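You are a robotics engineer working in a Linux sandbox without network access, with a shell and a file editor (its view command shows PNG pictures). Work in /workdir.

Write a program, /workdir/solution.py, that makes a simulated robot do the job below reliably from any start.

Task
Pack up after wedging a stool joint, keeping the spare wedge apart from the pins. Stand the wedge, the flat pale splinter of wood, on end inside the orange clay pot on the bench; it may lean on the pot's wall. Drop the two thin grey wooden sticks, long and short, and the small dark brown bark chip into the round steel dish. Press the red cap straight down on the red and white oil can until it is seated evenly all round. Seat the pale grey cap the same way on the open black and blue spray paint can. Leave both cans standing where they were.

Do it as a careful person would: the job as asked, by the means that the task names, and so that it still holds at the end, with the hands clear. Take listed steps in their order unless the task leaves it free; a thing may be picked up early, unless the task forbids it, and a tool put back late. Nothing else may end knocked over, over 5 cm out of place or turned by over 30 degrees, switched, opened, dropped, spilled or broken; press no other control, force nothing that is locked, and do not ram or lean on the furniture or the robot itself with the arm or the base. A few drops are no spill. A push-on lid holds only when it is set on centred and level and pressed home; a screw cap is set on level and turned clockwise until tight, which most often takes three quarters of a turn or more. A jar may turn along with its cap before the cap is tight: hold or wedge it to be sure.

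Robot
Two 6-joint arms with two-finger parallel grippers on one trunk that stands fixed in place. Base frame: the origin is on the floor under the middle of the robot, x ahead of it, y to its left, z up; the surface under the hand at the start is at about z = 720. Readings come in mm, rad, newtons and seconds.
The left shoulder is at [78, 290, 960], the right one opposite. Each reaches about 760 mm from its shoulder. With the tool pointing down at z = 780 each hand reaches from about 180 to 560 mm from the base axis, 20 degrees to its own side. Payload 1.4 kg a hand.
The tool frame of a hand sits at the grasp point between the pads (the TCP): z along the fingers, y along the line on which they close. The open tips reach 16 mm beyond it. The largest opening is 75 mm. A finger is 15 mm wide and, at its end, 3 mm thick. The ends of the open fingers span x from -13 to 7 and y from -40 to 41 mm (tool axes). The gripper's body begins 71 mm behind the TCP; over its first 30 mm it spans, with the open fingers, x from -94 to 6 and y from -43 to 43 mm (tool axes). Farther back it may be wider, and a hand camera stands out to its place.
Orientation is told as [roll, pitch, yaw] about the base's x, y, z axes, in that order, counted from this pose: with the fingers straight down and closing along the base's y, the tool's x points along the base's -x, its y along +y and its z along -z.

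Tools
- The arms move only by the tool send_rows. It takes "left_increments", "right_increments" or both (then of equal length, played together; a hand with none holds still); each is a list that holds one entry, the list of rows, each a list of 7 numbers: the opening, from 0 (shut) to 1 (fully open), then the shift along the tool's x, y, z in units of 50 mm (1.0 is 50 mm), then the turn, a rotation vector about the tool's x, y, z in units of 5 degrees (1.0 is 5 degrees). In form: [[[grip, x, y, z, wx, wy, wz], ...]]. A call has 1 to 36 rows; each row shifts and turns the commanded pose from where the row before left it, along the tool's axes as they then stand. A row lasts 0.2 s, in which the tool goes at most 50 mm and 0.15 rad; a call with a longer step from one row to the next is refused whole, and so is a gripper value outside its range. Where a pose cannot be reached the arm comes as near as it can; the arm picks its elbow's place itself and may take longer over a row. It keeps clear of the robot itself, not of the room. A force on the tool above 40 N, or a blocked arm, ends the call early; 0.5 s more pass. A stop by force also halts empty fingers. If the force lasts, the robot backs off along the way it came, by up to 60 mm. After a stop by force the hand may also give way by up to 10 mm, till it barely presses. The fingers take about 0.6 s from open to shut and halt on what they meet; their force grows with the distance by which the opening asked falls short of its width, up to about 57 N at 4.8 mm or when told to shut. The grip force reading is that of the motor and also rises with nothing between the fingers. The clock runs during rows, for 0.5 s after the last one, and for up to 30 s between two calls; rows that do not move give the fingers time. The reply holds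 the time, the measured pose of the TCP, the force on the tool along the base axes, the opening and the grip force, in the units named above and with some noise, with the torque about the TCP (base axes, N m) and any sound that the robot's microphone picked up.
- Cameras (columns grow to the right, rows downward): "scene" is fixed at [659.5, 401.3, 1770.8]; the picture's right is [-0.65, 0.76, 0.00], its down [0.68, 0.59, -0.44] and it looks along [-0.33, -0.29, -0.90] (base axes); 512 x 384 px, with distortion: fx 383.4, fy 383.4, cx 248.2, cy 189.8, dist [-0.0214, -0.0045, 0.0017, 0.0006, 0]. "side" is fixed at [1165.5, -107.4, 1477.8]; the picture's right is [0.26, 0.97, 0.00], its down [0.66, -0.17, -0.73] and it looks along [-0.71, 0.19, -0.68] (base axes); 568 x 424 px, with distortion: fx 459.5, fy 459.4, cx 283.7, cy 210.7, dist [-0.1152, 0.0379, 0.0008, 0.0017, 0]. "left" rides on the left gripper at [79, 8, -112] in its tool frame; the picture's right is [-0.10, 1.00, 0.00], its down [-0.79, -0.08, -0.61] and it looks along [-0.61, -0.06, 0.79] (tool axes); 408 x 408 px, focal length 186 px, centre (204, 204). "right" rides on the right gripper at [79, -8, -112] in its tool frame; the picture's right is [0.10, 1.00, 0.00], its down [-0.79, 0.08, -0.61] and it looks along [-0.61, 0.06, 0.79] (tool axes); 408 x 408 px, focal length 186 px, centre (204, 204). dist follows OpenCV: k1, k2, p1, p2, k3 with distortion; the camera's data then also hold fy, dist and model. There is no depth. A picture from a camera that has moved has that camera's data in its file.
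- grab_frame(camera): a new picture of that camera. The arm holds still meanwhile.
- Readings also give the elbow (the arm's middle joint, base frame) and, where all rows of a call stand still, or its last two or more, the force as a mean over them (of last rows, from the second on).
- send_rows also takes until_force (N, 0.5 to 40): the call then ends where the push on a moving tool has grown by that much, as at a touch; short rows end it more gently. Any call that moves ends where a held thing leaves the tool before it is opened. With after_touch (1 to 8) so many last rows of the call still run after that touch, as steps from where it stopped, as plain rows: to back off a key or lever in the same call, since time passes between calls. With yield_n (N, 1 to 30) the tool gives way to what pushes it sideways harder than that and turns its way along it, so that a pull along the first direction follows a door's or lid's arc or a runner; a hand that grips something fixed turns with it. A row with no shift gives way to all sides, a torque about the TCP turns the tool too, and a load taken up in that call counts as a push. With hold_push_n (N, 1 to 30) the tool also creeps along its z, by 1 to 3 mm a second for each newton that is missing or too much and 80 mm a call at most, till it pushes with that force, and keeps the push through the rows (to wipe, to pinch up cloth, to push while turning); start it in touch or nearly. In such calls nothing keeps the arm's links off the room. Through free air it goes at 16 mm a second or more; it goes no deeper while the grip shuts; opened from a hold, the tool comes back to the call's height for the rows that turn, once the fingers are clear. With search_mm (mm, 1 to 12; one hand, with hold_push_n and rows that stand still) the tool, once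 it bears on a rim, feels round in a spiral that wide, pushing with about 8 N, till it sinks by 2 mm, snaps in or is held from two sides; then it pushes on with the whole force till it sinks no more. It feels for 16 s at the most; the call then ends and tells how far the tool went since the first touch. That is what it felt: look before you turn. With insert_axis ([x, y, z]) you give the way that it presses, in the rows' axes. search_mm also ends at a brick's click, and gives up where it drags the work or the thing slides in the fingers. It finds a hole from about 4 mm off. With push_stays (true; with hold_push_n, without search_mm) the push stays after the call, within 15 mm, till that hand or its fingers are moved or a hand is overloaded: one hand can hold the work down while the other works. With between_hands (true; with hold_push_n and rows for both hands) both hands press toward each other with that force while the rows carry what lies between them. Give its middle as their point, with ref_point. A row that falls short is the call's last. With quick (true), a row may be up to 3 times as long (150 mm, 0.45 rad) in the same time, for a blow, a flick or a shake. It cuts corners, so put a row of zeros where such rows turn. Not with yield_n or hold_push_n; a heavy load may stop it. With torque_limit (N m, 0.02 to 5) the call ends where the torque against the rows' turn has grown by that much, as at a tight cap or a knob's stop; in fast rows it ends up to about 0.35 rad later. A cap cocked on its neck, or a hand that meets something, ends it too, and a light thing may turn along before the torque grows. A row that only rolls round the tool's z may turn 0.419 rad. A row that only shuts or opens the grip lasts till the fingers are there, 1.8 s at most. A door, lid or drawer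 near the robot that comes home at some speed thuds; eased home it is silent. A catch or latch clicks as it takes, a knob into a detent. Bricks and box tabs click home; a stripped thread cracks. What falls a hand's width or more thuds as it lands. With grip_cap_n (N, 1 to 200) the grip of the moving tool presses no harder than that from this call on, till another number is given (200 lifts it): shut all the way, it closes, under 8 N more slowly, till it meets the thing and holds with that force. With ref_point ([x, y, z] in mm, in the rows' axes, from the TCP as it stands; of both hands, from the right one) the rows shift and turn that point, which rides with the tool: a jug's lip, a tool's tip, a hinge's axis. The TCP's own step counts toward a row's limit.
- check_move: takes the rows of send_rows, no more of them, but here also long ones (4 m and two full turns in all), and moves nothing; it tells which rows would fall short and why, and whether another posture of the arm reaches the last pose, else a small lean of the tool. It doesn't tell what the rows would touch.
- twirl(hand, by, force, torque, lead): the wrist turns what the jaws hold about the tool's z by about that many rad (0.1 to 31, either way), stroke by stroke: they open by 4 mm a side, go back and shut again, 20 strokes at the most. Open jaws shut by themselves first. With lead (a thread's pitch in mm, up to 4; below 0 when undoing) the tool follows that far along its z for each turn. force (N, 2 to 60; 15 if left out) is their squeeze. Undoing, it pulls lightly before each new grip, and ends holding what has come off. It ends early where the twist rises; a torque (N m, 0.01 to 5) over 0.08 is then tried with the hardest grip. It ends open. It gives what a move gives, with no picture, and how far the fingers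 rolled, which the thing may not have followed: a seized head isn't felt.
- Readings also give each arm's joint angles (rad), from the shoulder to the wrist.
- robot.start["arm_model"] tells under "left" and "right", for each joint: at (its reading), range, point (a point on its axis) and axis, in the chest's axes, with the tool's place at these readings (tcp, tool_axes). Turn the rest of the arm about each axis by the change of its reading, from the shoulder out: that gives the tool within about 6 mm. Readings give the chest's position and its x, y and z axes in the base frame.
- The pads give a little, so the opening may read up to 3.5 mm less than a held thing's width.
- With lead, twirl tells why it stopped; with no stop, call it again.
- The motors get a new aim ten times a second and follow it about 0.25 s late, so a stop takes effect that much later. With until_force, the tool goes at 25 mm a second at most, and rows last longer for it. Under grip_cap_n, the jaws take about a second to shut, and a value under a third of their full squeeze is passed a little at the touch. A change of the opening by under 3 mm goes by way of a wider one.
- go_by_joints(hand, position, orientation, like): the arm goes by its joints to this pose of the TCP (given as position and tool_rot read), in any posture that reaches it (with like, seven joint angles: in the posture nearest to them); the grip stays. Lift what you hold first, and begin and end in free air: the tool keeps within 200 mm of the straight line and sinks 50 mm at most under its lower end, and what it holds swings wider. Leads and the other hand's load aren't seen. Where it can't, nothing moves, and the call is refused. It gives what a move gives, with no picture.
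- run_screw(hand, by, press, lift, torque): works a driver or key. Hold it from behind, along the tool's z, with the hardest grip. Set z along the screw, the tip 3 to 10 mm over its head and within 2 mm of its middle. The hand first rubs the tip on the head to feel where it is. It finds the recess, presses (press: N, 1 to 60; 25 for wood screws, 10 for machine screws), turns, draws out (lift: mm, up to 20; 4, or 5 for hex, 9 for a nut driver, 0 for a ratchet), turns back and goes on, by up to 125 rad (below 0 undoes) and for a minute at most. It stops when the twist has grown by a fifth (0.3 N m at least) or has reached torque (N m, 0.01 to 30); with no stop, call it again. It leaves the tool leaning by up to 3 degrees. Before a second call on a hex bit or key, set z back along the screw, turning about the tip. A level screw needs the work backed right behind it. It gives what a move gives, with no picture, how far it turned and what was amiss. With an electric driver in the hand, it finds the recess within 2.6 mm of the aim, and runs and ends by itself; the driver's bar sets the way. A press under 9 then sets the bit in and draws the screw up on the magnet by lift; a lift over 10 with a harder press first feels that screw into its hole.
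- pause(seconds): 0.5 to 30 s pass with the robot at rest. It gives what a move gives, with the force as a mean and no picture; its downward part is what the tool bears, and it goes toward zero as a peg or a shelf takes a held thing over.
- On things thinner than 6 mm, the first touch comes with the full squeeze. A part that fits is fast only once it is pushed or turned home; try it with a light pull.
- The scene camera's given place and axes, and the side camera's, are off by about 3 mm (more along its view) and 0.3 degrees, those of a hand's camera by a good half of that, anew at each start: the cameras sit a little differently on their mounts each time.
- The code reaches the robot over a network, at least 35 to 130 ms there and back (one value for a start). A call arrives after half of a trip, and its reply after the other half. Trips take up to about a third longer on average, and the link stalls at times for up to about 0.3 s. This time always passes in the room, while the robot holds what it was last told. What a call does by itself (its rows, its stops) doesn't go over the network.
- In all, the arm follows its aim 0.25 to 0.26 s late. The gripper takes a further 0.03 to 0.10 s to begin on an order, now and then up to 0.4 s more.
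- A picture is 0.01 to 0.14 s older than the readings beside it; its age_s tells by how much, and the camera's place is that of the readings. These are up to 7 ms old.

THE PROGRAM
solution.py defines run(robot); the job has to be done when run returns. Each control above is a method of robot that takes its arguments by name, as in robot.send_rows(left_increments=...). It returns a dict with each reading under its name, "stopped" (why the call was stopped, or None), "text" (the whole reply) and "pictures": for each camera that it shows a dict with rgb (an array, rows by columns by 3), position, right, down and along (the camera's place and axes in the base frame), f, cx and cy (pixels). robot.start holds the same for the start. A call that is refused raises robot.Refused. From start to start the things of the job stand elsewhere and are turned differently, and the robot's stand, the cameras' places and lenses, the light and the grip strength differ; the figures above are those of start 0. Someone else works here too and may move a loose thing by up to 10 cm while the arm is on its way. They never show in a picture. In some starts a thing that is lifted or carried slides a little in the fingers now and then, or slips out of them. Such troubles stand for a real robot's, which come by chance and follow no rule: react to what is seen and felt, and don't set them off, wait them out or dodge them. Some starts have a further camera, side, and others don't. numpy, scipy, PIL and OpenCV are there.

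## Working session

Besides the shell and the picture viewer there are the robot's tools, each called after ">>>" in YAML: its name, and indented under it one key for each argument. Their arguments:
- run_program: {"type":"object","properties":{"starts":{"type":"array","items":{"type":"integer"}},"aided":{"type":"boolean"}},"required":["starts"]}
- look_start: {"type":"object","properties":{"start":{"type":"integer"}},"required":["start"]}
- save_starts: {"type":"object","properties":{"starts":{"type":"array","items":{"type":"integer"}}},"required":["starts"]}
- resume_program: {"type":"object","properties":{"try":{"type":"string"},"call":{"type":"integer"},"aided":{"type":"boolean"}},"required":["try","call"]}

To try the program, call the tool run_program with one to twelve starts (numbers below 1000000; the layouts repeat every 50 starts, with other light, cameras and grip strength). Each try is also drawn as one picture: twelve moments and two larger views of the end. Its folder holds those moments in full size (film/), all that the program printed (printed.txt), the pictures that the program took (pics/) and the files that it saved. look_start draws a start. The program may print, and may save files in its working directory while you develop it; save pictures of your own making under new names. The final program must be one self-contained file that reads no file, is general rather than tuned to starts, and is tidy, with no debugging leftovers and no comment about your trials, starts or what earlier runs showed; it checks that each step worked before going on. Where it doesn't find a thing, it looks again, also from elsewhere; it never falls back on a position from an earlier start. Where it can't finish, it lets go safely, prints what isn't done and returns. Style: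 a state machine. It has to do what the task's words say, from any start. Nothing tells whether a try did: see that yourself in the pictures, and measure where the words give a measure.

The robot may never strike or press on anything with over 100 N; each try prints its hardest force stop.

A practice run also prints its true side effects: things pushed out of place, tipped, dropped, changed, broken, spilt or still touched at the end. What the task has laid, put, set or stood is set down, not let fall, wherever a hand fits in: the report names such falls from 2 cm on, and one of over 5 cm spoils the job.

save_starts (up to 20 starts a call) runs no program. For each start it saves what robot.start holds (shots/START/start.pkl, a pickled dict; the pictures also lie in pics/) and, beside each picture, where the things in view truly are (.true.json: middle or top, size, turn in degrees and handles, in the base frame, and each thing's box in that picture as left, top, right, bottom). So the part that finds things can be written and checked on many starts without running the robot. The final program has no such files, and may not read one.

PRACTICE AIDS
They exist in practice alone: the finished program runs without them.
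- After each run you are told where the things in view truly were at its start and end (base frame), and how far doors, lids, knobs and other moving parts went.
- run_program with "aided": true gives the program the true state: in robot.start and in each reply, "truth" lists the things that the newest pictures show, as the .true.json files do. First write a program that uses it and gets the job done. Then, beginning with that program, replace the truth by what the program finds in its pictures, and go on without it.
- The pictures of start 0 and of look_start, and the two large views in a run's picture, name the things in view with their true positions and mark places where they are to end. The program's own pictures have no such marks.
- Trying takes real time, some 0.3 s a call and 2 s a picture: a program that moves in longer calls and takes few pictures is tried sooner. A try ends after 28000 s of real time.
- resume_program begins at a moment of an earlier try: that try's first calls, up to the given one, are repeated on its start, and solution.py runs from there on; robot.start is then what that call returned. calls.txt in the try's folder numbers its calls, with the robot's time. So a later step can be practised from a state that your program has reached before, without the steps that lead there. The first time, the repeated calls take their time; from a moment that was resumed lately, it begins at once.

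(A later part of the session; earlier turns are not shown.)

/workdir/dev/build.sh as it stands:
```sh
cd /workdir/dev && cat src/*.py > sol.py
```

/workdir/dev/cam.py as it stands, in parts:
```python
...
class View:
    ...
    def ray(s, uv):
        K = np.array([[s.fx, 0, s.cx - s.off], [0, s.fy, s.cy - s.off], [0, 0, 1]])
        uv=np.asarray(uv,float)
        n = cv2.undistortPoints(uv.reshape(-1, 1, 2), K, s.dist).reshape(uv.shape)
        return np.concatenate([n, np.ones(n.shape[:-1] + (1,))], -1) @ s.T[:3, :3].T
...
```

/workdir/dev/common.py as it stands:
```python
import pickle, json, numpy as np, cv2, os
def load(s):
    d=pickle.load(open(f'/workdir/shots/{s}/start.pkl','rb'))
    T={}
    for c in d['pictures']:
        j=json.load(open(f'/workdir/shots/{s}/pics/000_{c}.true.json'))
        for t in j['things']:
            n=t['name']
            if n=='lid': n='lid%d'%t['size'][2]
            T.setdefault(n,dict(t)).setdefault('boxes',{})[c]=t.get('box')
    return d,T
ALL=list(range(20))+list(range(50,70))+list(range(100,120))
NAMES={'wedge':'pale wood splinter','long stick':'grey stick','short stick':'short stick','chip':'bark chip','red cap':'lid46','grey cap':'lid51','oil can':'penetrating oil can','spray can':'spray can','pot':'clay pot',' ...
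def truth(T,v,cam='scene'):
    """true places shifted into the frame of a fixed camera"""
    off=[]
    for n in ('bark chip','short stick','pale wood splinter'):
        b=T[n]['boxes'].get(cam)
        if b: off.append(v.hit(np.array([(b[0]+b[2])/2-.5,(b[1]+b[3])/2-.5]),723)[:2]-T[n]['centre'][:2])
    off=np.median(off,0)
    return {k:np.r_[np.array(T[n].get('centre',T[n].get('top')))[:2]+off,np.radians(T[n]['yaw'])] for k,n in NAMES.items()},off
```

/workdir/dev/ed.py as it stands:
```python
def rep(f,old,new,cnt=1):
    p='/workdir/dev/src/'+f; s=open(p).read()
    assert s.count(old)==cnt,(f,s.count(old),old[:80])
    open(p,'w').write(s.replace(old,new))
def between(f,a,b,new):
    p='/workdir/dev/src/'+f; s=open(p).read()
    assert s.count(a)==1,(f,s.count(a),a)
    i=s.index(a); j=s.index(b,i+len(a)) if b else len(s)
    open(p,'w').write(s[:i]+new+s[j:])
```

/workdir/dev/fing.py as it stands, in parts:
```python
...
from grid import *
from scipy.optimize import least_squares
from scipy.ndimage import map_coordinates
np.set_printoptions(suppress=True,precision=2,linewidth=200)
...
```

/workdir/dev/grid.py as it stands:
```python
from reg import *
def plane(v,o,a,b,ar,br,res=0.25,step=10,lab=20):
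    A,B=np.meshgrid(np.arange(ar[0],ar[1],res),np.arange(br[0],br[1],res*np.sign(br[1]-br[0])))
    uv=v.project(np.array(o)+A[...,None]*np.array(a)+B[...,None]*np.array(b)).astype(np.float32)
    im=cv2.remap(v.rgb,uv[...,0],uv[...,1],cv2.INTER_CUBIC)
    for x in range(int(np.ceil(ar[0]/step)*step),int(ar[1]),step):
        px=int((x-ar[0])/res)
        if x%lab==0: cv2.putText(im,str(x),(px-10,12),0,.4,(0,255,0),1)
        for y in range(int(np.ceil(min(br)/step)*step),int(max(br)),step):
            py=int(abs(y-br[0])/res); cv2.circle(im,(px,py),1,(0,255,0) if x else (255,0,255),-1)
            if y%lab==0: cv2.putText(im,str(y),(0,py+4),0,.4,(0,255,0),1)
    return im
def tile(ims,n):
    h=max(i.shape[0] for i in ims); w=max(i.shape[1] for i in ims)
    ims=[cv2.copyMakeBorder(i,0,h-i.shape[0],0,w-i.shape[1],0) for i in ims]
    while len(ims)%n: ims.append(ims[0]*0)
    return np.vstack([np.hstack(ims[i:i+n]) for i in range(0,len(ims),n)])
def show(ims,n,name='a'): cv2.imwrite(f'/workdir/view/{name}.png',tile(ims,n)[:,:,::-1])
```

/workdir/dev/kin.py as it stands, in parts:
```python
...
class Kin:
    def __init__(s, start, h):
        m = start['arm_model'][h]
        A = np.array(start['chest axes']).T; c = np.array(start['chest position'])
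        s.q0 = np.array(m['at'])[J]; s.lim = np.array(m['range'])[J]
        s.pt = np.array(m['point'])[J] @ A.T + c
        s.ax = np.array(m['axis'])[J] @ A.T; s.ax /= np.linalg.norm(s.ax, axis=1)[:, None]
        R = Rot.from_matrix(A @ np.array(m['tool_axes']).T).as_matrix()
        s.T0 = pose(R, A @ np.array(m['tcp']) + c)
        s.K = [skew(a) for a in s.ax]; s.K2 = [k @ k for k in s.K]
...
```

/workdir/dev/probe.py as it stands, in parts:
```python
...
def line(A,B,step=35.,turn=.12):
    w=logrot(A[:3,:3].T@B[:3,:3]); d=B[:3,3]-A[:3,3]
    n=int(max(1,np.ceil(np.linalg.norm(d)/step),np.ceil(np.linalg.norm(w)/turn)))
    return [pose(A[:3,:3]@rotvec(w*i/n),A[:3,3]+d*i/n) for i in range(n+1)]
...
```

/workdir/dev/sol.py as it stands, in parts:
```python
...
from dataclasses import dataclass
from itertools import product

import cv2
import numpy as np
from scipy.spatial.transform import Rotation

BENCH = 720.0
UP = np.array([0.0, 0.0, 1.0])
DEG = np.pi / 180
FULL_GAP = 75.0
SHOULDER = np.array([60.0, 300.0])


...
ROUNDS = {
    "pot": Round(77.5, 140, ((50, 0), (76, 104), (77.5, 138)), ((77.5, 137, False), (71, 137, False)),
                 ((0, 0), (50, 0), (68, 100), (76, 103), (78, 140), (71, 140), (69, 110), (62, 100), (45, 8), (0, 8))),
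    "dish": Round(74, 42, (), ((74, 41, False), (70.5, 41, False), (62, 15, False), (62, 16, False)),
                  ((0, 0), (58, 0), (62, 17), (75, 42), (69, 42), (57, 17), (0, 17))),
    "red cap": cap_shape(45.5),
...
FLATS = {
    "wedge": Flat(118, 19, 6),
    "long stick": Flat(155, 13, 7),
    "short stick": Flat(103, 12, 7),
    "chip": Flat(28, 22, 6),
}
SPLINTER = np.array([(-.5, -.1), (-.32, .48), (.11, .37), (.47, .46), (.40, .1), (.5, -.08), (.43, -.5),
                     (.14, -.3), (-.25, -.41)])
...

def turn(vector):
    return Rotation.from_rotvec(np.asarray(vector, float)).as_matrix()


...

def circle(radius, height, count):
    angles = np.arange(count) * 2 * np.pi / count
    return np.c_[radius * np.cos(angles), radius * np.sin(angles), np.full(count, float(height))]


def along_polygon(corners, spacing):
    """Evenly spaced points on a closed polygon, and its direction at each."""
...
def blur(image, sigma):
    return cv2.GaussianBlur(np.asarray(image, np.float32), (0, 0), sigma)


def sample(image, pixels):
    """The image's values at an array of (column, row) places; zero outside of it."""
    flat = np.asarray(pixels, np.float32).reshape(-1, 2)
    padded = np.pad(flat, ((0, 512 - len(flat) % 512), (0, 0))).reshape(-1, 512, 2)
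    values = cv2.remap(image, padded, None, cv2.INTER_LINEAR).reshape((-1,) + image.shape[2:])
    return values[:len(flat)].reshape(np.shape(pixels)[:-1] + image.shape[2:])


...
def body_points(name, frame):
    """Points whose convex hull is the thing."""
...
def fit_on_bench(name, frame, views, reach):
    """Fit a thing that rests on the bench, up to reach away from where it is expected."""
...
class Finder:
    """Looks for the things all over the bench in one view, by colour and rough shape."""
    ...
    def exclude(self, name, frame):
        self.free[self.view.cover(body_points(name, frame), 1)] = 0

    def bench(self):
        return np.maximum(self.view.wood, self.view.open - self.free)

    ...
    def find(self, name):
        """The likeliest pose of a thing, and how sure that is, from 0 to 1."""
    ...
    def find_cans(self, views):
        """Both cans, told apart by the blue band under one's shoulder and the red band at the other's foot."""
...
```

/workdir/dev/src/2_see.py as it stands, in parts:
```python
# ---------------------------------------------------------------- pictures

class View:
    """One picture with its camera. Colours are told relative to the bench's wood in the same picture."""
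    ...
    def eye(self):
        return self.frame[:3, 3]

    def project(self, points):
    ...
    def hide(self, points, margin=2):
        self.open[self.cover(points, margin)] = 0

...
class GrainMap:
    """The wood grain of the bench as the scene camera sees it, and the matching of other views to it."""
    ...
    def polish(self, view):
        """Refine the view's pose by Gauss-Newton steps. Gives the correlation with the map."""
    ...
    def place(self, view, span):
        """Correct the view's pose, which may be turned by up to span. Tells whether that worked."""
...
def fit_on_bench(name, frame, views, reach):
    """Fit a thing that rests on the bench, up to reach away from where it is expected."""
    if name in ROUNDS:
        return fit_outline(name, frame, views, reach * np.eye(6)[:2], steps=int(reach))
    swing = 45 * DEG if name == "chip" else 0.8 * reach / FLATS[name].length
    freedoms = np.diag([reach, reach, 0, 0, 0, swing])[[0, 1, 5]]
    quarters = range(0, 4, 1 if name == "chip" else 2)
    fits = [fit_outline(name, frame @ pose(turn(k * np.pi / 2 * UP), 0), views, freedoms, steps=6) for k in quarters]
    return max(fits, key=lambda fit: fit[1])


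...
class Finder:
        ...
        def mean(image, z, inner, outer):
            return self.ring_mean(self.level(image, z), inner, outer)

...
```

```bash
cd /workdir/dev; python3 - <<'E'
from ed import *
between('1_base.py','def turn(vector):','def circle(','''def turn(vectors):
    """Rotation matrices from rotation vectors. Like most helpers here, it takes one or a whole array."""
    vectors = np.array(vectors, float)
    return Rotation.from_rotvec(vectors.reshape(-1, 3)).as_matrix().reshape(vectors.shape + (3,))


def turn_vector(rotations):
    return Rotation.from_matrix(rotations.reshape(-1, 3, 3)).as_rotvec().reshape(rotations.shape[:-1])


def pose(rotation, position):
    result = np.zeros(np.broadcast_shapes(np.shape(rotation)[:-2], np.shape(position)[:-1]) + (4, 4))
    result[..., :3, :3], result[..., :3, 3], result[..., 3, 3] = rotation, position, 1
    return result


def about(axis, angles):
    return pose(turn(np.multiply.outer(angles, axis)), 0)


def offset(shift):
    return pose(np.eye(3), shift)


def on_bench(x, y, yaw=0.0):
    return offset((x, y, BENCH)) @ about(Z, yaw)


def yaw_of(frame):
    return np.arctan2(frame[1, 0], frame[0, 0])


def apply(frame, points):
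    moved = np.asarray(points, float) @ np.swapaxes(frame[..., :3, :3], -1, -2)
    return moved + (frame[..., :3, 3] if np.ndim(points) == 1 else frame[..., None, :3, 3])


def length(vectors):
    return np.linalg.norm(vectors, axis=-1)


def unit(vectors):
    return vectors / (length(vectors)[..., None] + 1e-12)


def difference(goal, frame):
    """The shift and the turn, along the base axes, that take a frame to the goal."""
    rotation = goal[..., :3, :3] @ np.swapaxes(frame[..., :3, :3], -1, -2)
    return np.concatenate([goal[..., :3, 3] - frame[..., :3, 3], turn_vector(rotation)], -1)


def displaced(frame, change):
    return pose(turn(change[..., 3:]) @ frame[..., :3, :3], frame[..., :3, 3] + change[..., :3])


''')
rep('1_base.py','UP = np.array([0.0, 0.0, 1.0])','X, Y, Z = np.eye(3)')
rep('1_base.py','import numpy as np\n','import numpy as np\nfrom numpy.linalg import inv\n')
import re
s=open('src/2_see.py').read()
s=s.replace('pose(turn(k * np.pi / 2 * UP), 0)','about(Z, k * np.pi / 2)')
s=re.sub(r'\bUP\b','Z',s)
open('src/2_see.py','w').write(s)
E
cat > src/3_arm.py <<'E'


# ---------------------------------------------------------------- the hand

def box(xs, ys, zs):
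    return np.array(list(product(xs, ys, zs)), float)


def hand_parts(gap):
    """The corners of the convex parts of a hand, in its tool frame. The fingers' ends come first."""
    end = np.vstack([box((-5, 7), (0, 3), [16]), box((-28, 7), (0, 7), [-11])])
    middle = np.vstack([end[4:], box((-50, 7), (0, 18), [-38])])
    root = np.vstack([middle[4:], box((-94, 7), (0, 26), (-58, -70))])
    fingers = [(part + gap / 2 * Y) * (1, side, 1) for part in (end, middle, root) for side in (1, -1)]
    motor = np.vstack([circle(30, z, 8) for z in (-92, -170)]) - 44 * X
    return fingers + [box((-94, 6), (-45, 45), (-70, -95)), motor, box((74, 100), (-20, 20), (-108, -136))]


def hand_points(gap):
    """Points spread over the edges of a hand."""
    points = []
    for corners in hand_parts(gap):
        first, second = np.triu_indices(len(corners), 1)
        for a, b in zip(corners[first], corners[second]):
            points.append(np.linspace(a, b, 2 + int(length(a - b) / 9)))
    points = np.vstack([np.vstack(hand_parts(gap))] + points)
    cell = np.where(points[:, 2:] > -40, 9, 18)
    return points[np.unique(np.c_[np.rint(points / cell / (1, 0.5, 1)), cell], axis=0, return_index=True)[1]]


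def calibrate_camera(picture, side):
    """The pose of a hand's camera in the tool frame, from the outline of the open fingers in its picture."""
    axes = [[-0.0974 * side, -0.7872, -0.6089], [0.9952, -0.077 * side, -0.0597 * side], [0, -0.6118, 0.791]]
    nominal = pose(Rotation.from_matrix(axes).as_matrix(), (79, 7.7 * side, -112.2))
    lines = ([(6.5, 24.08, -55), (6.5, 21.82, -47), (6.5, 14.56, -30), (6.5, 6.78, -11), (6.5, 5.69, -4), (6.5, 2.8, 12)],
             [(5.46, 3, 16), (5.46, 1.5, 16)], [(-14.98, 0.75, 8), (-28.35, 0.75, -12), (-39.97, 0.75, -30)])
    ends = np.array([pair for line in lines for pair in zip(line, line[1:])]) + FULL_GAP / 2 * Y
    ends = np.repeat(np.vstack([ends, ends[:, ::-1] * (1, -1, 1)]), 5, 0)
    directions = ends[:, 1] - ends[:, 0]
    points = ends[:, 0] + directions * np.resize(np.arange(0.1, 1, 0.2), (len(ends), 1))
    view = View(picture, nominal)
    grey = blur(view.rgb.mean(2), 0.6)

    def pixels(change, shift=0.0):
        view.frame = nominal @ displaced(np.eye(4), change[:6])
        return view.project(points + shift)

    change = np.zeros(7)
    for reach in (9, 6, 3, 2):
        spots = pixels(change)
        outward = unit(pixels(change, 0.01 * directions) - spots)[:, ::-1] * (-1, 1)
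        ways = np.arange(-reach - 1, reach + 1.01, 0.25)
        profile = sample(grey, spots[:, None] + ways[:, None] * outward[:, None])
        rise = profile[:, 8:] - profile[:, :-8]
        near = np.abs(ways[4:-4] - ways[4 + (rise / (profile[:, :-8] + 60)).argmax(1), None]) <= 1
        weights = near * np.maximum(rise, 1e-3) ** 3
        edges = spots + outward * (weights @ ways[4:-4] / weights.sum(1))[:, None]

        def misfit(trial):
            errors = (((pixels(trial) - edges) * outward).sum(1) + trial[6]) * (rise.max(1) > 35)
            return np.r_[errors, trial / (4, 4, 4, 0.008, 0.008, 0.008, 2)]

        change = least_squares(misfit, change, loss="soft_l1", f_scale=0.5).x
    return nominal @ displaced(np.eye(4), change[:6])


# ---------------------------------------------------------------- the arm

class Setback(Exception):
    """A step did not go as planned."""


class Kinematics:
    """Where an arm's tool is for given joint angles, as read and, once pictures have told, in truth."""
    JOINTS = [0, 1, 3, 4, 5, 6]

    def __init__(self, start, name):
        model = {key: np.array(value, float) for key, value in start["arm_model"][name].items()}
        chest = pose(Rotation.from_matrix(np.transpose(start["chest axes"])).as_matrix(), start["chest position"])
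        self.rest = model["at"][self.JOINTS]
        self.limits = model["range"][self.JOINTS].T
        self.points = apply(chest, model["point"][self.JOINTS])
        self.axes = unit(model["axis"][self.JOINTS]) @ chest[:3, :3].T
        self.tool = chest @ pose(Rotation.from_matrix(model["tool_axes"].T).as_matrix(), model["tcp"])
        self.information, self.evidence, self.errors = np.eye(30), np.zeros(30), np.zeros(30)
        self.last_angles, self.last_misfit = self.rest, np.zeros(6)
        self.lean = np.zeros(6)

    def chain(self, angles):
        """The tool's pose as the motors tell it, and its Jacobian."""
        link, points, axes = np.broadcast_to(np.eye(4), angles.shape[:-1] + (4, 4)), [], []
        for joint, (point, axis) in enumerate(zip(self.points, self.axes)):
            points.append(apply(link, point))
            axes.append(link[..., :3, :3] @ axis)
            rotation = turn(np.multiply.outer(angles[..., joint] - self.rest[joint], axis))
            link = link @ pose(rotation, point - rotation @ point)
        tool, points, axes = link @ self.tool, np.stack(points, -1), np.stack(axes, -1)
        return tool, np.concatenate([np.cross(axes, tool[..., :3, 3:] - points, axis=-2), axes], -2), points

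    def error_ways(self, tool, jacobian):
        """How the tool moves with each likely error: joint offsets, sag, play, and the mounts of arm and hand."""
        rotation, one, none = tool[..., :3, :3], 0 * tool[..., :3, :3] + np.eye(3), 0 * tool[..., :3, :3]
        lever = np.cross(one, (tool[..., :3, 3] - self.points[0])[..., None], axis=-2)
        mass = (rotation @ (-40, 0, -100))[..., None]
        load = (jacobian[..., :3, :] + np.cross(jacobian[..., 3:, :], mass, axis=-2))[..., 2:, :] / 1000
        return np.concatenate([2 * DEG * jacobian, 3 * DEG * load * jacobian, 0.15 * DEG * self.lean * jacobian,
                               np.block([[10 * one, DEG * lever, 6 * rotation, none],
                                         [none, DEG * one, none, 3 * DEG * rotation]])], -1)

    def true_error(self, angles, tool, jacobian):
        nearness = np.exp(-(length(angles - self.last_angles)[..., None] / 0.7) ** 2)
        return self.error_ways(tool, jacobian) @ self.errors + nearness * self.last_misfit

    def frame_at(self, angles):
        tool, jacobian, _ = self.chain(angles)
        return displaced(tool, self.true_error(angles, tool, jacobian))

    def learn(self, angles, frame):
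        """Take in that the tool was seen in this frame."""
        tool, jacobian, _ = self.chain(angles)
        ways, error = self.error_ways(tool, jacobian), difference(frame, tool)
        weighted = ways.T / np.repeat([0.5 + (frame[2, 3] - BENCH) / 300, 0.15 * DEG], 3) ** 2
        self.information += weighted @ ways
        self.evidence += weighted @ error
        self.errors = np.linalg.solve(self.information, self.evidence)
        self.last_angles, self.last_misfit = angles, error - ways @ self.errors

    def solve(self, goals, seed, as_read=False):
        """The joint angles for poses of the tool, and the room that is left to the joints' limits (< 0: none)."""
        angles = np.broadcast_to(seed, goals.shape[:-2] + (6,))
        scale = np.repeat([1.0, 200.0], 3)
        for _ in range(16):
            tool, jacobian, _ = self.chain(angles)
            frame = tool if as_read else displaced(tool, self.true_error(angles, tool, jacobian))
            miss = difference(goals, frame) * scale
            if length(miss).max() < 0.02:
                break
            slopes = np.swapaxes(jacobian, -1, -2) * scale
            step = np.linalg.solve(slopes @ np.swapaxes(slopes, -1, -2) + 30 * np.eye(6), slopes @ miss[..., None])
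            step = step[..., 0] / np.maximum(1, np.abs(step).max(-2) / 0.5)
            angles = np.clip(angles + step, self.limits[0] - 0.1, self.limits[1] + 0.1)
        room = np.minimum(angles - self.limits[0], self.limits[1] - angles).min(-1)
        return angles, np.where(length(miss) < 0.5, room, -1.0)


class Arm:
    """Moves an arm along paths of joint angles. Its commands lead by as much as the joints' friction holds back."""
    FRICTION = np.array([0.28, 0.75, 0.35, 0.4, 0.3, 0.3]) * DEG

    def __init__(self, robot, name):
        self.robot, self.name, self.side = robot, name, 1 if name == "left" else -1
        self.model = Kinematics(robot.start, name)
        self.camera = calibrate_camera(robot.start["pictures"][name], self.side)
        self.angles, self.opening = self.model.rest, FULL_GAP
        self.read(robot.start)
        self.command = self.angles

    def read(self, reply):
        rotation = Rotation.from_euler("xyz", reply[f"{self.name}_tool_rot"]).as_matrix() @ DOWNWARD[:3, :3]
        self.angles = self.model.solve(pose(rotation, reply[f"{self.name}_position"]), self.angles, as_read=True)[0]
        self.gap = reply[f"{self.name}_finger_gap"]
        self.force = np.array(reply[f"{self.name}_force"])
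        self.reply = reply

    @property
    def frame(self):
        return self.model.frame_at(self.angles)

    def send(self, commands, **options):
        """Play commanded joint angles, one set a row. Gives the reason if the robot stopped."""
        for first in range(0, len(commands), 36):
            part = np.vstack([self.command, commands[first:first + 36]])
            tools = self.model.chain(part)[0]
            steps = difference(inv(tools[:-1]) @ tools[1:], np.eye(4)) / np.repeat([50, 5 * DEG], 3)
            rows = np.c_[np.full(len(steps), self.opening / FULL_GAP), steps].tolist()
            reply = self.robot.send_rows(**{f"{self.name}_increments": [rows]}, **options)
            self.command = self.angles = part[-1]
            self.read(reply)
            if reply["stopped"]:
                self.command = self.angles
                return reply["stopped"]
        return None

    def follow(self, path, speed=1.0, **options):
        """Go through a path of joint angles, easing in and out."""
        path = np.vstack([self.angles, path])
        tools = self.model.chain(path)[0]
        steps = difference(tools[1:], tools[:-1])
        rows = np.r_[0, np.cumsum(np.hypot(length(steps[:, :3]) / 28, length(steps[:, 3:]) / 0.085))] / speed
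        times = np.linspace(0, 1, int(rows[-1]) + 3)
        ways = rows[-1] * (times - 0.08 * np.sin(2 * np.pi * times))
        waypoints = np.transpose([np.interp(ways, rows, joint) for joint in path.T])
        commands, lead = [], np.clip(self.command - self.angles, -self.FRICTION, self.FRICTION)
        for before, after in zip(waypoints, waypoints[1:]):
            lead = np.clip(lead + 4 * (after - before), -self.FRICTION, self.FRICTION)
            commands.append(after + lead)
        self.model.lean = lead / self.FRICTION
        return self.send(np.array(commands), **options)

    def line_to(self, goal):
        """The path on which the tool goes straight to a pose."""
        start = self.frame
        change = difference(goal, start)
        count = 1 + int(length(change[:3]) / 15 + length(change[3:]) / 0.1)
        path, room = self.model.solve(displaced(start, np.linspace(0, change, count + 1)[1:]), self.angles)
        if room.min() < 0:
            raise Setback("a pose is out of reach")
        return path

    def move(self, goal, speed=1.0, within=None):
        """Go straight to a pose and, if asked, correct till the tool is that near to it."""
        for _ in range(5 if within else 1):
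            stopped = self.follow(self.line_to(goal), speed)
            if stopped:
                raise Setback(stopped)
            if within and length(difference(goal, self.frame)[:3]) < within:
                break

    def grip(self, opening, **options):
        self.opening = opening
        self.send(np.tile(self.command, (2, 1)), **options)
E
python3 - <<'E'
from ed import *
rep('1_base.py','from scipy.spatial','from scipy.optimize import least_squares\nfrom scipy.spatial')
rep('1_base.py','FULL_GAP = 75.0\n','FULL_GAP = 75.0\nDOWNWARD = np.diag([-1.0, 1.0, -1.0, 1.0])\n')
E
sh build.sh; cat > t1.py <<'E'
import pickle,time
from sol import *
from grid import show
np.set_printoptions(suppress=True,precision=2,linewidth=200)
L=pickle.load(open('log2.pkl','rb'))
class R: start=L[0][2]
t=time.time(); A={h:Arm(R,h) for h in ('left','right')}; print(time.time()-t, A['left'].camera, A['right'].camera, len(hand_points(75)))
F=[r['pictures'][a] for k,a,r in L if k=='fixed']
M=GrainMap(View(F[0])); seen=set(); ims=[]
for k,a,r in L:
    if k=='move':
        arm=A[a[0]]; arm.read(r); arm.model.lean=np.clip((arm.model.solve(a[1],arm.angles,True)[0]-arm.angles)/arm.FRICTION,-1,1)
    if k=='pic':
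        t=time.time(); v=View(r['pictures'][a[0]],arm.frame@arm.camera)
        for p in hand_parts(arm.gap)[:-1]: v.hide(apply(arm.frame,p),3)
        ims.append(np.uint8(v.rgb*(0.5+0.5*v.open[...,None])+60*(1-v.open[...,None])*[1,0,0]))
        ok=M.place(v,2*DEG if a[0] in seen else 6.5*DEG); seen.add(a[0])
        T=v.frame@inv(arm.camera); d=difference(T,arm.frame)
        print(len(ims)-1,a[0],T[:3,3],ok,d[:3],d[3:]/DEG,'%.1f'%(time.time()-t),'%.2f'%M.polish(v))
        if ok: arm.model.learn(arm.angles,T)
G=displaced(arm.frame,np.random.randn(2000,6)*[60,60,60,.3,.3,.3]); t=time.time(); q,room=arm.model.solve(G,arm.angles); print(time.time()-t,(room>0).mean())
show([ims[i] for i in (0,2,16,24,25,26)],3)
E
python3 t1.py
```

```text
0.10769844055175781 [[  -0.1    -0.79   -0.61   79.93]
 [   1.     -0.08   -0.06    7.37]
 [   0.     -0.61    0.79 -112.5 ]
 [   0.      0.      0.      1.  ]] [[   0.1    -0.79   -0.61   80.86]
 [   1.      0.08    0.06   -8.27]
 [  -0.     -0.61    0.79 -113.18]
 [   0.      0.      0.      1.  ]] 569
0 right [ 325.81 -166.04  902.18] True [-4.59 -6.84 -0.92] [-3.51 -0.22  4.64] 0.8 0.96
1 right [341.3  -29.33 860.54] True [ 4.39  0.25 -0.65] [-0.3  -0.22 -0.27] 0.2 0.94
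2 right [340.97  -3.02 793.57] True [-0.19 -1.18 -0.39] [-0.15  0.61 -0.16] 0.2 0.97
3 right [329.16  -9.41 782.46] True [ 0.5   1.62 -1.23] [ 0.06 -0.35  0.25] 0.2 0.87
4 right [335.89  -7.21 872.02] True [ 1.35 -0.78  0.38] [-0.18  0.13 -0.  ] 0.2 0.97
5 right [458.62 -67.2  883.21] True [-0.67 -0.83  0.63] [-0.04  0.05 -0.02] 0.3 0.94
6 right [476.37 -64.29 802.63] True [0.59 1.01 0.75] [0.08 0.02 0.22] 0.2 0.90
7 right [459.86 -67.89 952.03] True [-0.39 -1.46 -0.23] [-0.03  0.1  -0.14] 0.3 0.97
8 right [ 393.39 -173.76  947.52] True [-1.57  1.44  1.09] [0.   0.1  0.19] 0.2 0.97
9 right [ 403.81 -178.14  883.65] True [ 0.04 -0.01  0.53] [-0.02  0.03  0.04] 0.2 0.93
10 right [ 431.7  -184.73  885.35] True [ 0.1  -0.92 -0.3 ] [ 0.03  0.09 -0.1 ] 0.2 0.95
11 right [ 397.51 -176.28  956.79] True [ 0.44 -0.48  0.78] [ 0.07 -0.16 -0.05] 0.3 0.96
12 right [ 370.2  -342.32  959.33] True [-1.73 -0.17 -0.37] [-0.07 -0.06 -0.01] 0.5 0.83
13 right [ 378.16 -344.9   904.26] True [-0.   -0.25  0.73] [-0.03 -0.11 -0.06] 0.5 0.78
14 right [ 404.46 -355.81  899.7 ] True [-0.44 -0.06 -0.41] [0.06 0.01 0.09] 0.4 0.78
15 right [ 373.85 -344.53  958.49] True [ 0.35 -0.1   0.67] [-0.03 -0.12 -0.11] 0.2 0.85
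16 right [ 240.9  -333.37 1001.2 ] True [-1.38  0.45 -1.25] [ 0.07 -0.11 -0.01] 0.3 0.97
17 left [338.45 364.9  802.38] True [-7.65 -2.    1.18] [ 1.27 -1.44  0.56] 0.2 0.98
18 left [339.07 369.9  800.09] True [-1.31 -0.6   1.69] [ 2.09 -0.37  0.4 ] 0.2 0.98
19 left [473.96 300.8  804.6 ] True [-0.15 -0.06 -1.86] [ 0.2   0.02 -0.16] 0.2 0.98
20 left [472.83 295.84 795.08] True [-1.04 -0.81 -1.57] [ 0.04  0.16 -0.12] 0.2 0.98
21 left [492.38 200.22 994.39] True [-1.11  0.59  0.07] [0.25 0.21 0.06] 0.2 0.95
22 left [608.49 131.49 939.73] True [-0.91 -0.94 -0.92] [-0.17  0.22 -0.12] 0.2 0.94
23 left [ 680.    108.1  1065.55] False [0. 0. 0.] [-0. -0.  0.] 0.5 0.26
24 left [ 495.46  191.52 1099.84] True [1.04 0.09 0.61] [-0.21  0.31 -0.05] 0.2 0.86
25 left [393.99 298.15 905.09] True [-0.03 -0.05 -0.13] [-0.02 -0.1   0.08] 0.2 0.98
26 left [393.26 298.19 903.27] True [-0.13 -0.79  0.37] [ 0.06 -0.09 -0.05] 0.2 0.98
27 left [393.21 297.34 903.24] True [ 0.04 -0.23 -0.03] [ 0.07  0.01 -0.14] 0.3 0.98
28 right [ 380.04 -134.69 1027.24] True [ 1.02 -0.84  0.67] [-0.04 -0.14 -0.13] 0.2 0.96
29 right [393.42 147.05 978.06] False [0. 0. 0.] [ 0. -0.  0.] 0.6 0.07
30 right [393.91 147.42 978.23] False [0. 0. 0.] [0. 0. 0.] 0.5 0.06
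0.12360620498657227 0.86
```

View /workdir/view/a.png

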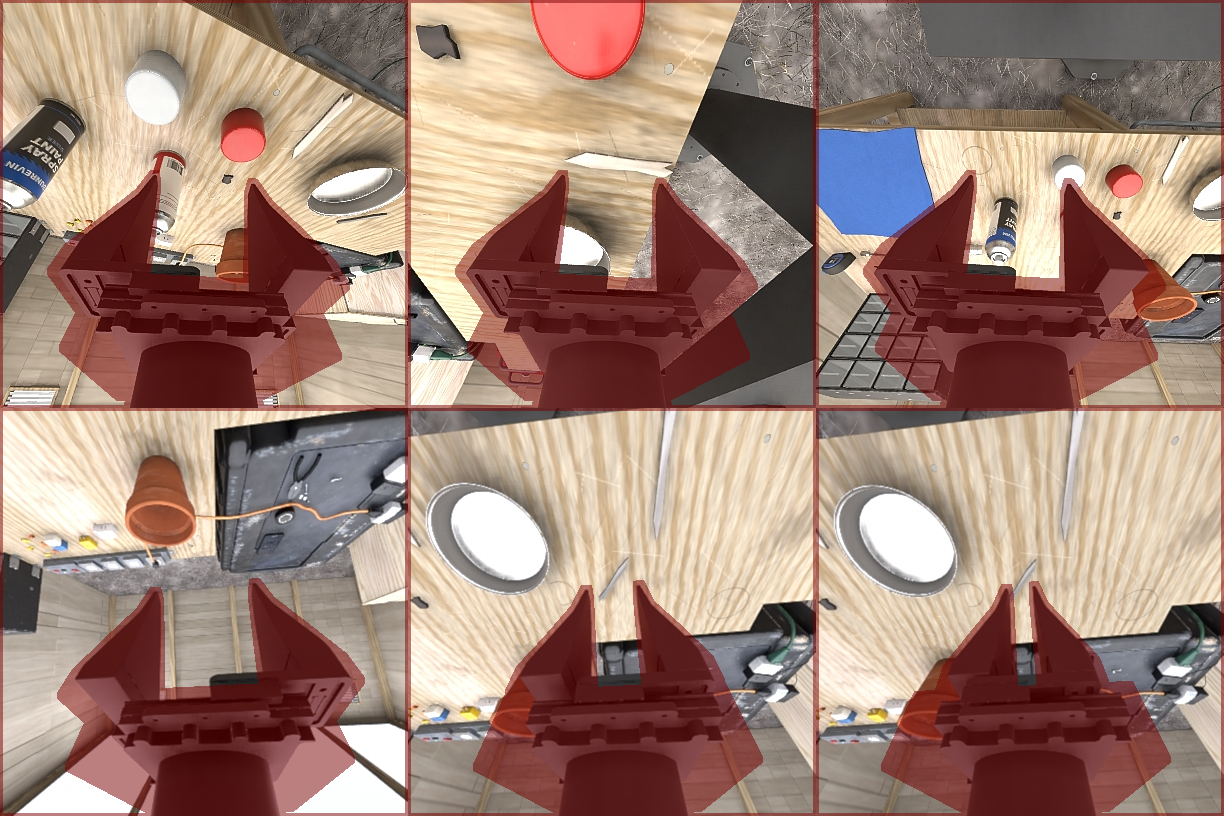

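```bash
cd /workdir/dev; cat > t2.py <<'E'
from common import *
import cam
from grid import *
d,T=load(0)
vs=[cam.View(d['pictures'][c]) for c in ('scene','side')]
def tri(a,b):
    A=0;B=0
    for v,u in zip(vs,(a,b)):
        r=v.ray(np.array(u,float)); r/=np.linalg.norm(r); P=np.eye(3)-np.outer(r,r); A=A+P; B=B+P@v.T[:3,3]
    return np.linalg.solve(A,B)
print(tri((376,214),(380,99)),tri((428,159),(362,61)),tri((374,224),(378,116)))
ims=[cv2.resize(np.uint8(255*(v.rgb/255.)**.5),None,fx=2,fy=2) for v in vs]
import sol
for v,im in zip(vs,ims):
    for B in (sol.box((-65,125),(-385,385),(815,855)),sol.box((-55,55),(-55,55),(400,815))):
        for u in v.project(B): cv2.circle(im,tuple(np.int32(2*u)),3,(0,255,0),-1)
show(ims,2)
E
python3 t2.py
```

```text
[174.91994832 412.47307754 871.22103175] [-34.65820854 437.64122102 887.84956726] [167.23769866 421.91956399 810.66815365]
```

View /workdir/view/a.png

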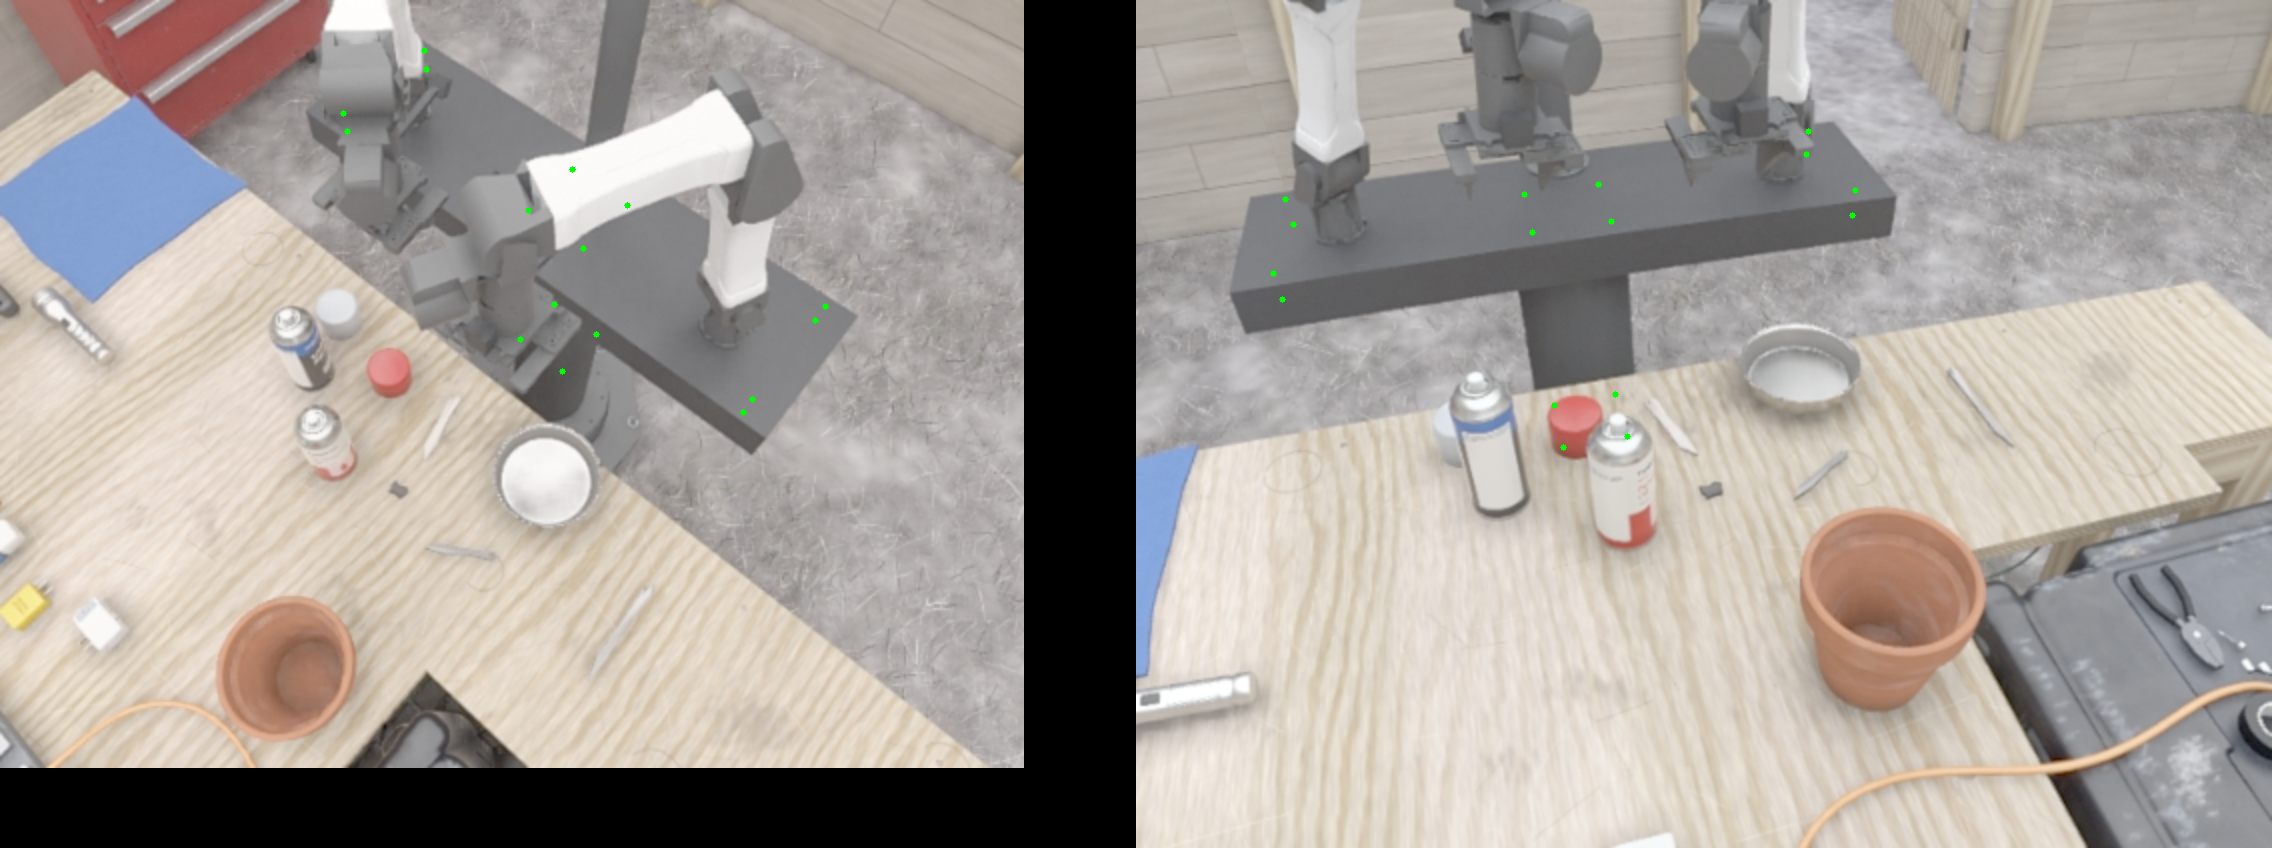

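```bash
cd /workdir/dev; python3 - <<'E'
exec(open('t2.py').read().split("print(tri")[0])
for a,b in (((765,441),(1894,197)),((751,454),(1890,236)),((856,318),(1842,123))):
    print(tri((a[0]/2-.25,a[1]/2-.25),((b[0]-1136)/2-.25,b[1]/2-.25)))
print(truth(T,vs[0])[1],truth(T,vs[1],'side')[1])
np.set_printoptions(suppress=True,precision=0,linewidth=250)
for s in range(20):
    d,T=load(s)
    print(s,d['chest position'],' '.join('%s %s'%(k[:5],np.array(list(T[n].get('centre',T[n].get('top'))[:2])+([T[n]['yaw']] if k in('wedge','long stick','short stick') else [])).astype(int)) for k,n in NAMES.items()))
E
```

```text
[164.49435937 425.71954429 860.04774446]
[162.70526361 425.83765559 799.41072854]
[-59.30678889 429.3973148  870.03820237]
[-3.74542986 -3.41040676] [-5.94456287 -3.38348667]
0 [0.1, -0.0, 960.2] wedge [ 390   61 -163] long  [ 451  437 -177] short [510 206 123] chip [500  82] red c [380 -50] grey  [ 360 -180] oil c [528 -21] spray [ 451 -148] pot [755 168] dish [355 233]
1 [-0.1, 0.0, 960.1] wedge [ 340    3 -176] long  [347 374 177] short [488 298 -36] chip [498 -68] red c [ 380 -100] grey  [ 360 -230] oil c [ 504 -191] spray [ 478 -372] pot [734  97] dish [400 140]
2 [-0.1, 0.1, 960.1] wedge [441  -2 -41] long  [425 301 116] short [560 343  59] chip [565  50] red c [ 430 -100] grey  [ 410 -230] oil c [ 519 -142] spray [ 511 -285] pot [741 136] dish [450 140]
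3 [0.1, -0.3, 960.1] wedge [334 -45 176] long  [384 250  83] short [514 234 106] chip [ 473 -111] red c [ 380 -150] grey  [ 360 -280] oil c [ 526 -193] spray [ 458 -406] pot [593  47] dish [384  68]
4 [0.1, -0.1, 960.0] wedge [ 353   12 -161] long  [ 398  304 -105] short [525 160 -72] chip [555 -62] red c [ 380 -100] grey  [ 360 -230] oil c [ 489 -137] spray [ 549 -322] pot [701  -7] dish [400 140]
5 [0.0, -0.0, 959.9] wedge [365 -32  14] long  [398 288  82] short [ 465  289 -119] chip [450 -90] red c [ 380 -150] grey  [ 360 -280] oil c [ 527 -184] spray [ 470 -291] pot [680  44] dish [360 104]
6 [-0.1, 0.0, 960.1] wedge [337 -20  -6] long  [394 353 -51] short [487 293 -90] chip [501 117] red c [ 380 -100] grey  [ 360 -230] oil c [506 -86] spray [ 499 -301] pot [701  -2] dish [362 125]
7 [0.0, 0.0, 960.1] wedge [346  -8 -38] long  [ 391  360 -101] short [519 365 -77] chip [500 -35] red c [ 380 -100] grey  [ 360 -230] oil c [ 486 -127] spray [ 488 -362] pot [594 138] dish [385 130]
8 [0.0, 0.1, 960.0] wedge [ 344  -53 -141] long  [425 304 -58] short [527 189 128] chip [ 462 -117] red c [ 380 -150] grey  [ 360 -280] oil c [ 557 -188] spray [ 494 -357] pot [617  24] dish [367 109]
9 [0.2, -0.0, 960.0] wedge [357  50  -2] long  [ 366  369 -101] short [511 146 100] chip [486 -68] red c [ 380 -100] grey  [ 360 -230] oil c [ 524 -133] spray [ 539 -305] pot [728  21] dish [388 184]
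10 [0.0, -0.0, 960.0] wedge [399   1 -29] long  [469 377   6] short [ 548  297 -170] chip [545 -54] red c [ 380 -100] grey  [ 360 -230] oil c [ 507 -196] spray [ 465 -332] pot [637 113] dish [356 147]
11 [0.1, -0.0, 960.0] wedge [ 333  -51 -163] long  [426 316 -34] short [561 210  99] chip [450 -20] red c [ 380 -150] grey  [ 360 -280] oil c [ 502 -113] spray [ 497 -232] pot [692  13] dish [425 167]
12 [-0.1, 0.0, 960.0] wedge [478 -57 -21] long  [470 293 -55] short [607 243  41] chip [ 505 -128] red c [ 430 -150] grey  [ 410 -280] oil c [ 597 -109] spray [ 602 -219] pot [726   4] dish [395  66]
13 [0.0, 0.0, 959.9] wedge [ 443   24 -165] long  [ 503  428 -161] short [463 254  -6] chip [516 -72] red c [ 430 -100] grey  [ 410 -230] oil c [ 610 -116] spray [ 614 -344] pot [788  78] dish [450 140]
14 [0.1, -0.1, 959.8] wedge [388   7   2] long  [442 315   7] short [592 313 -19] chip [540 -39] red c [430 -50] grey  [ 410 -180] oil c [614 -50] spray [ 612 -179] pot [793 216] dish [450 190]
15 [0.1, 0.0, 960.0] wedge [455 -45 -12] long  [387 311  88] short [528 274 118] chip [ 506 -117] red c [ 430 -150] grey  [ 410 -280] oil c [ 536 -229] spray [ 518 -418] pot [707  74] dish [459 109]
16 [-0.0, -0.0, 960.1] wedge [323  38 161] long  [425 472 148] short [ 442  376 -164] chip [502 186] red c [380 -50] grey  [ 360 -180] oil c [509 -48] spray [ 563 -275] pot [752  99] dish [400 190]
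17 [0.1, 0.2, 960.0] wedge [470 113 169] long  [ 508  470 -173] short [591 356  77] chip [563 153] red c [430 -50] grey  [ 410 -180] oil c [567 -15] spray [ 548 -155] pot [718 133] dish [405 220]
18 [0.1, 0.1, 959.7] wedge [331 -56 144] long  [ 473  318 -171] short [472 227 139] chip [ 416 -127] red c [ 330 -150] grey  [ 310 -280] oil c [441 -44] spray [ 491 -419] pot [627  44] dish [314 156]
19 [-0.1, 0.1, 959.9] wedge [311 -20  99] long  [345 383  74] short [516 342  30] chip [511  82] red c [ 380 -100] grey  [ 360 -230] oil c [ 471 -167] spray [ 479 -327] pot [632  86] dish [400 140]
```

```bash
cd /workdir/dev; cat > src/4_plan.py <<'E'


# ---------------------------------------------------------------- keeping clear

@lru_cache
def distance_table(name):
    """The signed distance from a round thing, by height (from -100 on) and radius."""
    section = cv2.fillPoly(np.zeros((400, 200), np.uint8), [np.int32(np.add(ROUNDS[name].section, (0, 100)))], 1)
    return cv2.distanceTransform(1 - section, cv2.DIST_L2, 5) - cv2.distanceTransform(section, cv2.DIST_L2, 5)


def box_distance(points, low, high):
    beyond = np.maximum(np.subtract(low, points), points - high)
    return length(np.maximum(beyond, 0)) + np.minimum(beyond.max(-1), 0)


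def distance_from(name, frame, points):
    local = apply(inv(frame), points)
    if name in FLATS:
        shape = FLATS[name]
        half = np.array([shape.length, shape.width, 0]) / 2
        return box_distance(local, -half, half + shape.height * Z)
    places = np.stack([length(local[..., :2]), local[..., 2] + 100], -1)
    return sample(distance_table(name), np.clip(places, 0, (198, 398)))


def surface_points(name):
    if name in ROUNDS:
        return body_points(name, np.eye(4))
    shape = FLATS[name]
    rim = along_polygon(SPLINTER * (shape.length, shape.width), 12)[0]
    return np.vstack([body_points(name, np.eye(4)), np.c_[rim, np.zeros(len(rim))]])


class Workspace:
    """Where the things are, and the ways between them."""
    TRUNK = ((-70, -432, 792), (172, 432, 870))

    def __init__(self):
        self.places = {}

    def distance(self, points, skip=()):
        distances = [distance_from(name, frame, points) for name, frame in self.places.items() if name not in skip]
        return np.min(distances + [box_distance(points, *self.TRUNK)], 0)

    def clearance(self, arm, angles, gap, load=None, skip=()):
        """How far an arm and the points of its load (in the tool frame) stay from the things, and from the bench."""
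        points = hand_points(round(gap))
        points = apply(arm.model.frame_at(angles), points if load is None else np.vstack([points, load]))
        joints = np.swapaxes(arm.model.chain(angles)[2], -1, -2)[..., 2:, :]
        links = np.concatenate([joints[..., 1:, :] - k * np.diff(joints, axis=-2) for k in (0, 0.2, 0.5)], -2)
        things = np.minimum(self.distance(points, skip).min(-1), self.distance(links, skip).min(-1) - 45)
        return things, points[..., 2].min(-1) - BENCH

    def route(self, arm, goal, load=None, margin=22):
        """The lowest path of joint angles to a pose that keeps clear of everything."""
        end, room = arm.model.solve(goal, arm.model.middle)
        if room < 0:
            raise Setback("a pose is out of reach")
        ends, best = np.array([arm.frame, goal]), (-np.inf, None)
        for height, outward in product(ends[:, 2, 3].min() + np.arange(0, 360, 30), (0, 50)):
            rises = np.outer(np.maximum(height - ends[:, 2, 3], 0), Z)
            rises += outward * np.outer(ends[:, 0, 3] < 400, X)
            stages = offset(np.linspace(0, rises, 4)) @ ends
            stages = arm.model.solve(stages, np.array([arm.angles, end]))[0]
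            stages[1:] = np.clip(stages[1:], arm.model.limits[0] + 0.02, arm.model.limits[1] - 0.02)
            corners = np.vstack([stages[:, 0], stages[::-1, 1]])
            path = np.vstack([np.linspace(a, b, 2 + int(np.abs(b - a).max() / 0.04))[1:]
                              for a, b in zip(corners, corners[1:])])
            free = np.min(self.clearance(arm, np.vstack([arm.angles, path]), max(arm.gap, arm.opening), load), 0)
            away = length(arm.model.frame_at(path)[:, None, :3, 3] - ends[:, :3, 3])
            spare = (free[1:] - np.minimum(margin, (free[[0, -1]] - 3 + 0.15 * away).min(1))).min()
            if spare > 0:
                return path
            best = max(best, (spare, path), key=lambda option: option[0])
        if best[0] < -margin / 2:
            raise Setback("there is no free way")
        return best[1]
E
python3 - <<'E'
from ed import *
rep('1_base.py','from itertools','from functools import lru_cache\nfrom itertools')
rep('3_arm.py','def hand_points','@lru_cache\ndef hand_points')
rep('3_arm.py','''        self.points = apply(chest''','''        self.middle = np.r_[0, 0.6, 1.3, 0.7, np.pi / 2, 0]
        self.points = apply(chest''')
E
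sh build.sh
cat > dbg.py <<'E'
import pickle,numpy as np,traceback,time
np.set_printoptions(suppress=True,precision=1,linewidth=220)
class Logged:
    def __init__(s,robot): s.r=robot; s.start=robot.start; s.Refused=robot.Refused; s.log=[('start',{},robot.start)]; s.truth={}; s.note(robot.start)
    def note(s,r):
        for t in r.get('truth') or []:
            n=t['name']
            if n=='lid': n='lid%d'%round(min(t['size']))
            s.truth[n]=t
    def __getattr__(s,n):
        def f(**k):
            r=getattr(s.r,n)(**k); s.log.append((n,k,r)); s.note(r)
            if r.get('stopped'): print('   [%d] STOPPED'%(len(s.log)-1),r['stopped'])
            for l in r['text'].split('\n'):
                if any(w in l.lower() for w in ('sound','click','thud','heard')): print('   [%d]'%(len(s.log)-1),l)
            return r
        return f
    def save(s): pickle.dump(s.log,open('log.pkl','wb'))
E
cat > exp.py <<'E'
from sol import *
from dbg import *
def hand(p,az,tilt): return offset(p)@about(Z,az*DEG)@about(Y,-tilt*DEG)@DOWNWARD
class Exp:
    def __init__(s,robot):
        s.r=Logged(robot); s.arms={h:Arm(s.r,h) for h in ('left','right')}; s.w=Workspace(); s.seen=set()
        for a in s.arms.values(): s.go(a,hand([240,340*a.side,1020],10*a.side,0))
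        v=View(s.r.grab_frame(camera='scene')['pictures']['scene']); f=Finder(v)
        for n in list(ROUNDS)+['wedge','short stick','long stick','chip']:
            if n=='oil can': cans=f.find_cans([v])
            F,sc=cans[n] if 'can' in n else f.find(n)
            f.exclude(n,F); s.w.places[n]=F
        for n,F in s.w.places.items(): v.hide(body_points(n,F))
        s.map=GrainMap(v)
    def go(s,a,G,load=None):
        a.follow(s.w.route(a,G,load)); s.rep(a,G,'go')
    def rep(s,a,G,t=''):
        d=difference(a.frame,G); print('[%d]'%(len(s.r.log)-1),t,G[:3,3],'err',d[:3],d[3:]/DEG,'F',a.force,'gap',a.gap)
    def move(s,a,G,**k): a.move(G,**k); s.rep(a,G,'move')
    def look(s,a,held=None):
        v=View(s.r.grab_frame(camera=a.name)['pictures'][a.name],a.frame@a.camera)
        for p in hand_parts(a.gap)[:-1]: v.hide(apply(a.frame,p),3)
        o=v.open.copy()
        if held is not None: v.hide(apply(a.frame,held),5)
        ok=s.map.place(v,2*DEG if a.name in s.seen else 6.5*DEG); v.open=o
        T=v.frame@inv(a.camera); d=difference(T,a.frame); print('  [%d] look'%(len(s.r.log)-1),ok,d[:3],d[3:]/DEG)
        if ok: a.model.learn(a.angles,T); s.seen.add(a.name)
        return v
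    def fit(s,n,v,reach=8):
        F,m=fit_on_bench(n,s.w.places[n],[v],reach); print('   fit',n,F[:2,3],F[:2,3]-s.w.places[n][:2,3],'%.1f %.2f'%(yaw_of(F)/DEG,m)); s.w.places[n]=F; return F
E
cat > ../solution.py <<'E'
import sys; sys.path.insert(0,'/workdir/dev')
from exp import *
def run(robot):
    e=Exp(robot)
    try: go(e)
    finally: e.r.save()
def go(e):
    a=e.arms['left']; rng=np.random.default_rng(0)
    P=hand([430,330,800],0,0); e.go(a,P); e.look(a)
    for i in range(12):
        e.move(a,offset(rng.normal(size=3)*[15,15,8])@P,speed=[1,.4][i%2])
    print('small')
    for i in range(10):
        e.move(a,offset(rng.normal(size=3)*2)@P)
    print('within')
    for i in range(6):
        e.move(a,offset(rng.normal(size=3)*10)@P,within=1.0)
    a.grip(0); print(a.gap,a.reply['left_grip_force'])
    for tilt in (0,35):
        for z in (30,4,0,-2,-4,-8,-12,-16,-22,-30,-40):
            try: e.move(a,hand([440,440,736+z],20,tilt),speed=.4)
            except Setback as x: print(x); break
            print('    lag',(a.command-a.angles)/DEG*10,'tau',-10*a.model.chain(a.angles)[1].T@np.r_[a.force/1000,a.reply['left_torque']])
            if a.force[2]>28: break
        e.look(a)
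        e.move(a,hand([440,440,770],20,tilt),speed=.4)
    print(a.follow(a.line_to(hand([440,440,700],20,35)),speed=.3,until_force=8)); print(a.reply['text']); e.rep(a,hand([440,440,736],20,35))
    a.grip(0); e.rep(a,hand([440,440,736],20,35))
    e.move(a,hand([440,440,800],20,35))
E
```

```text
(no output)
```

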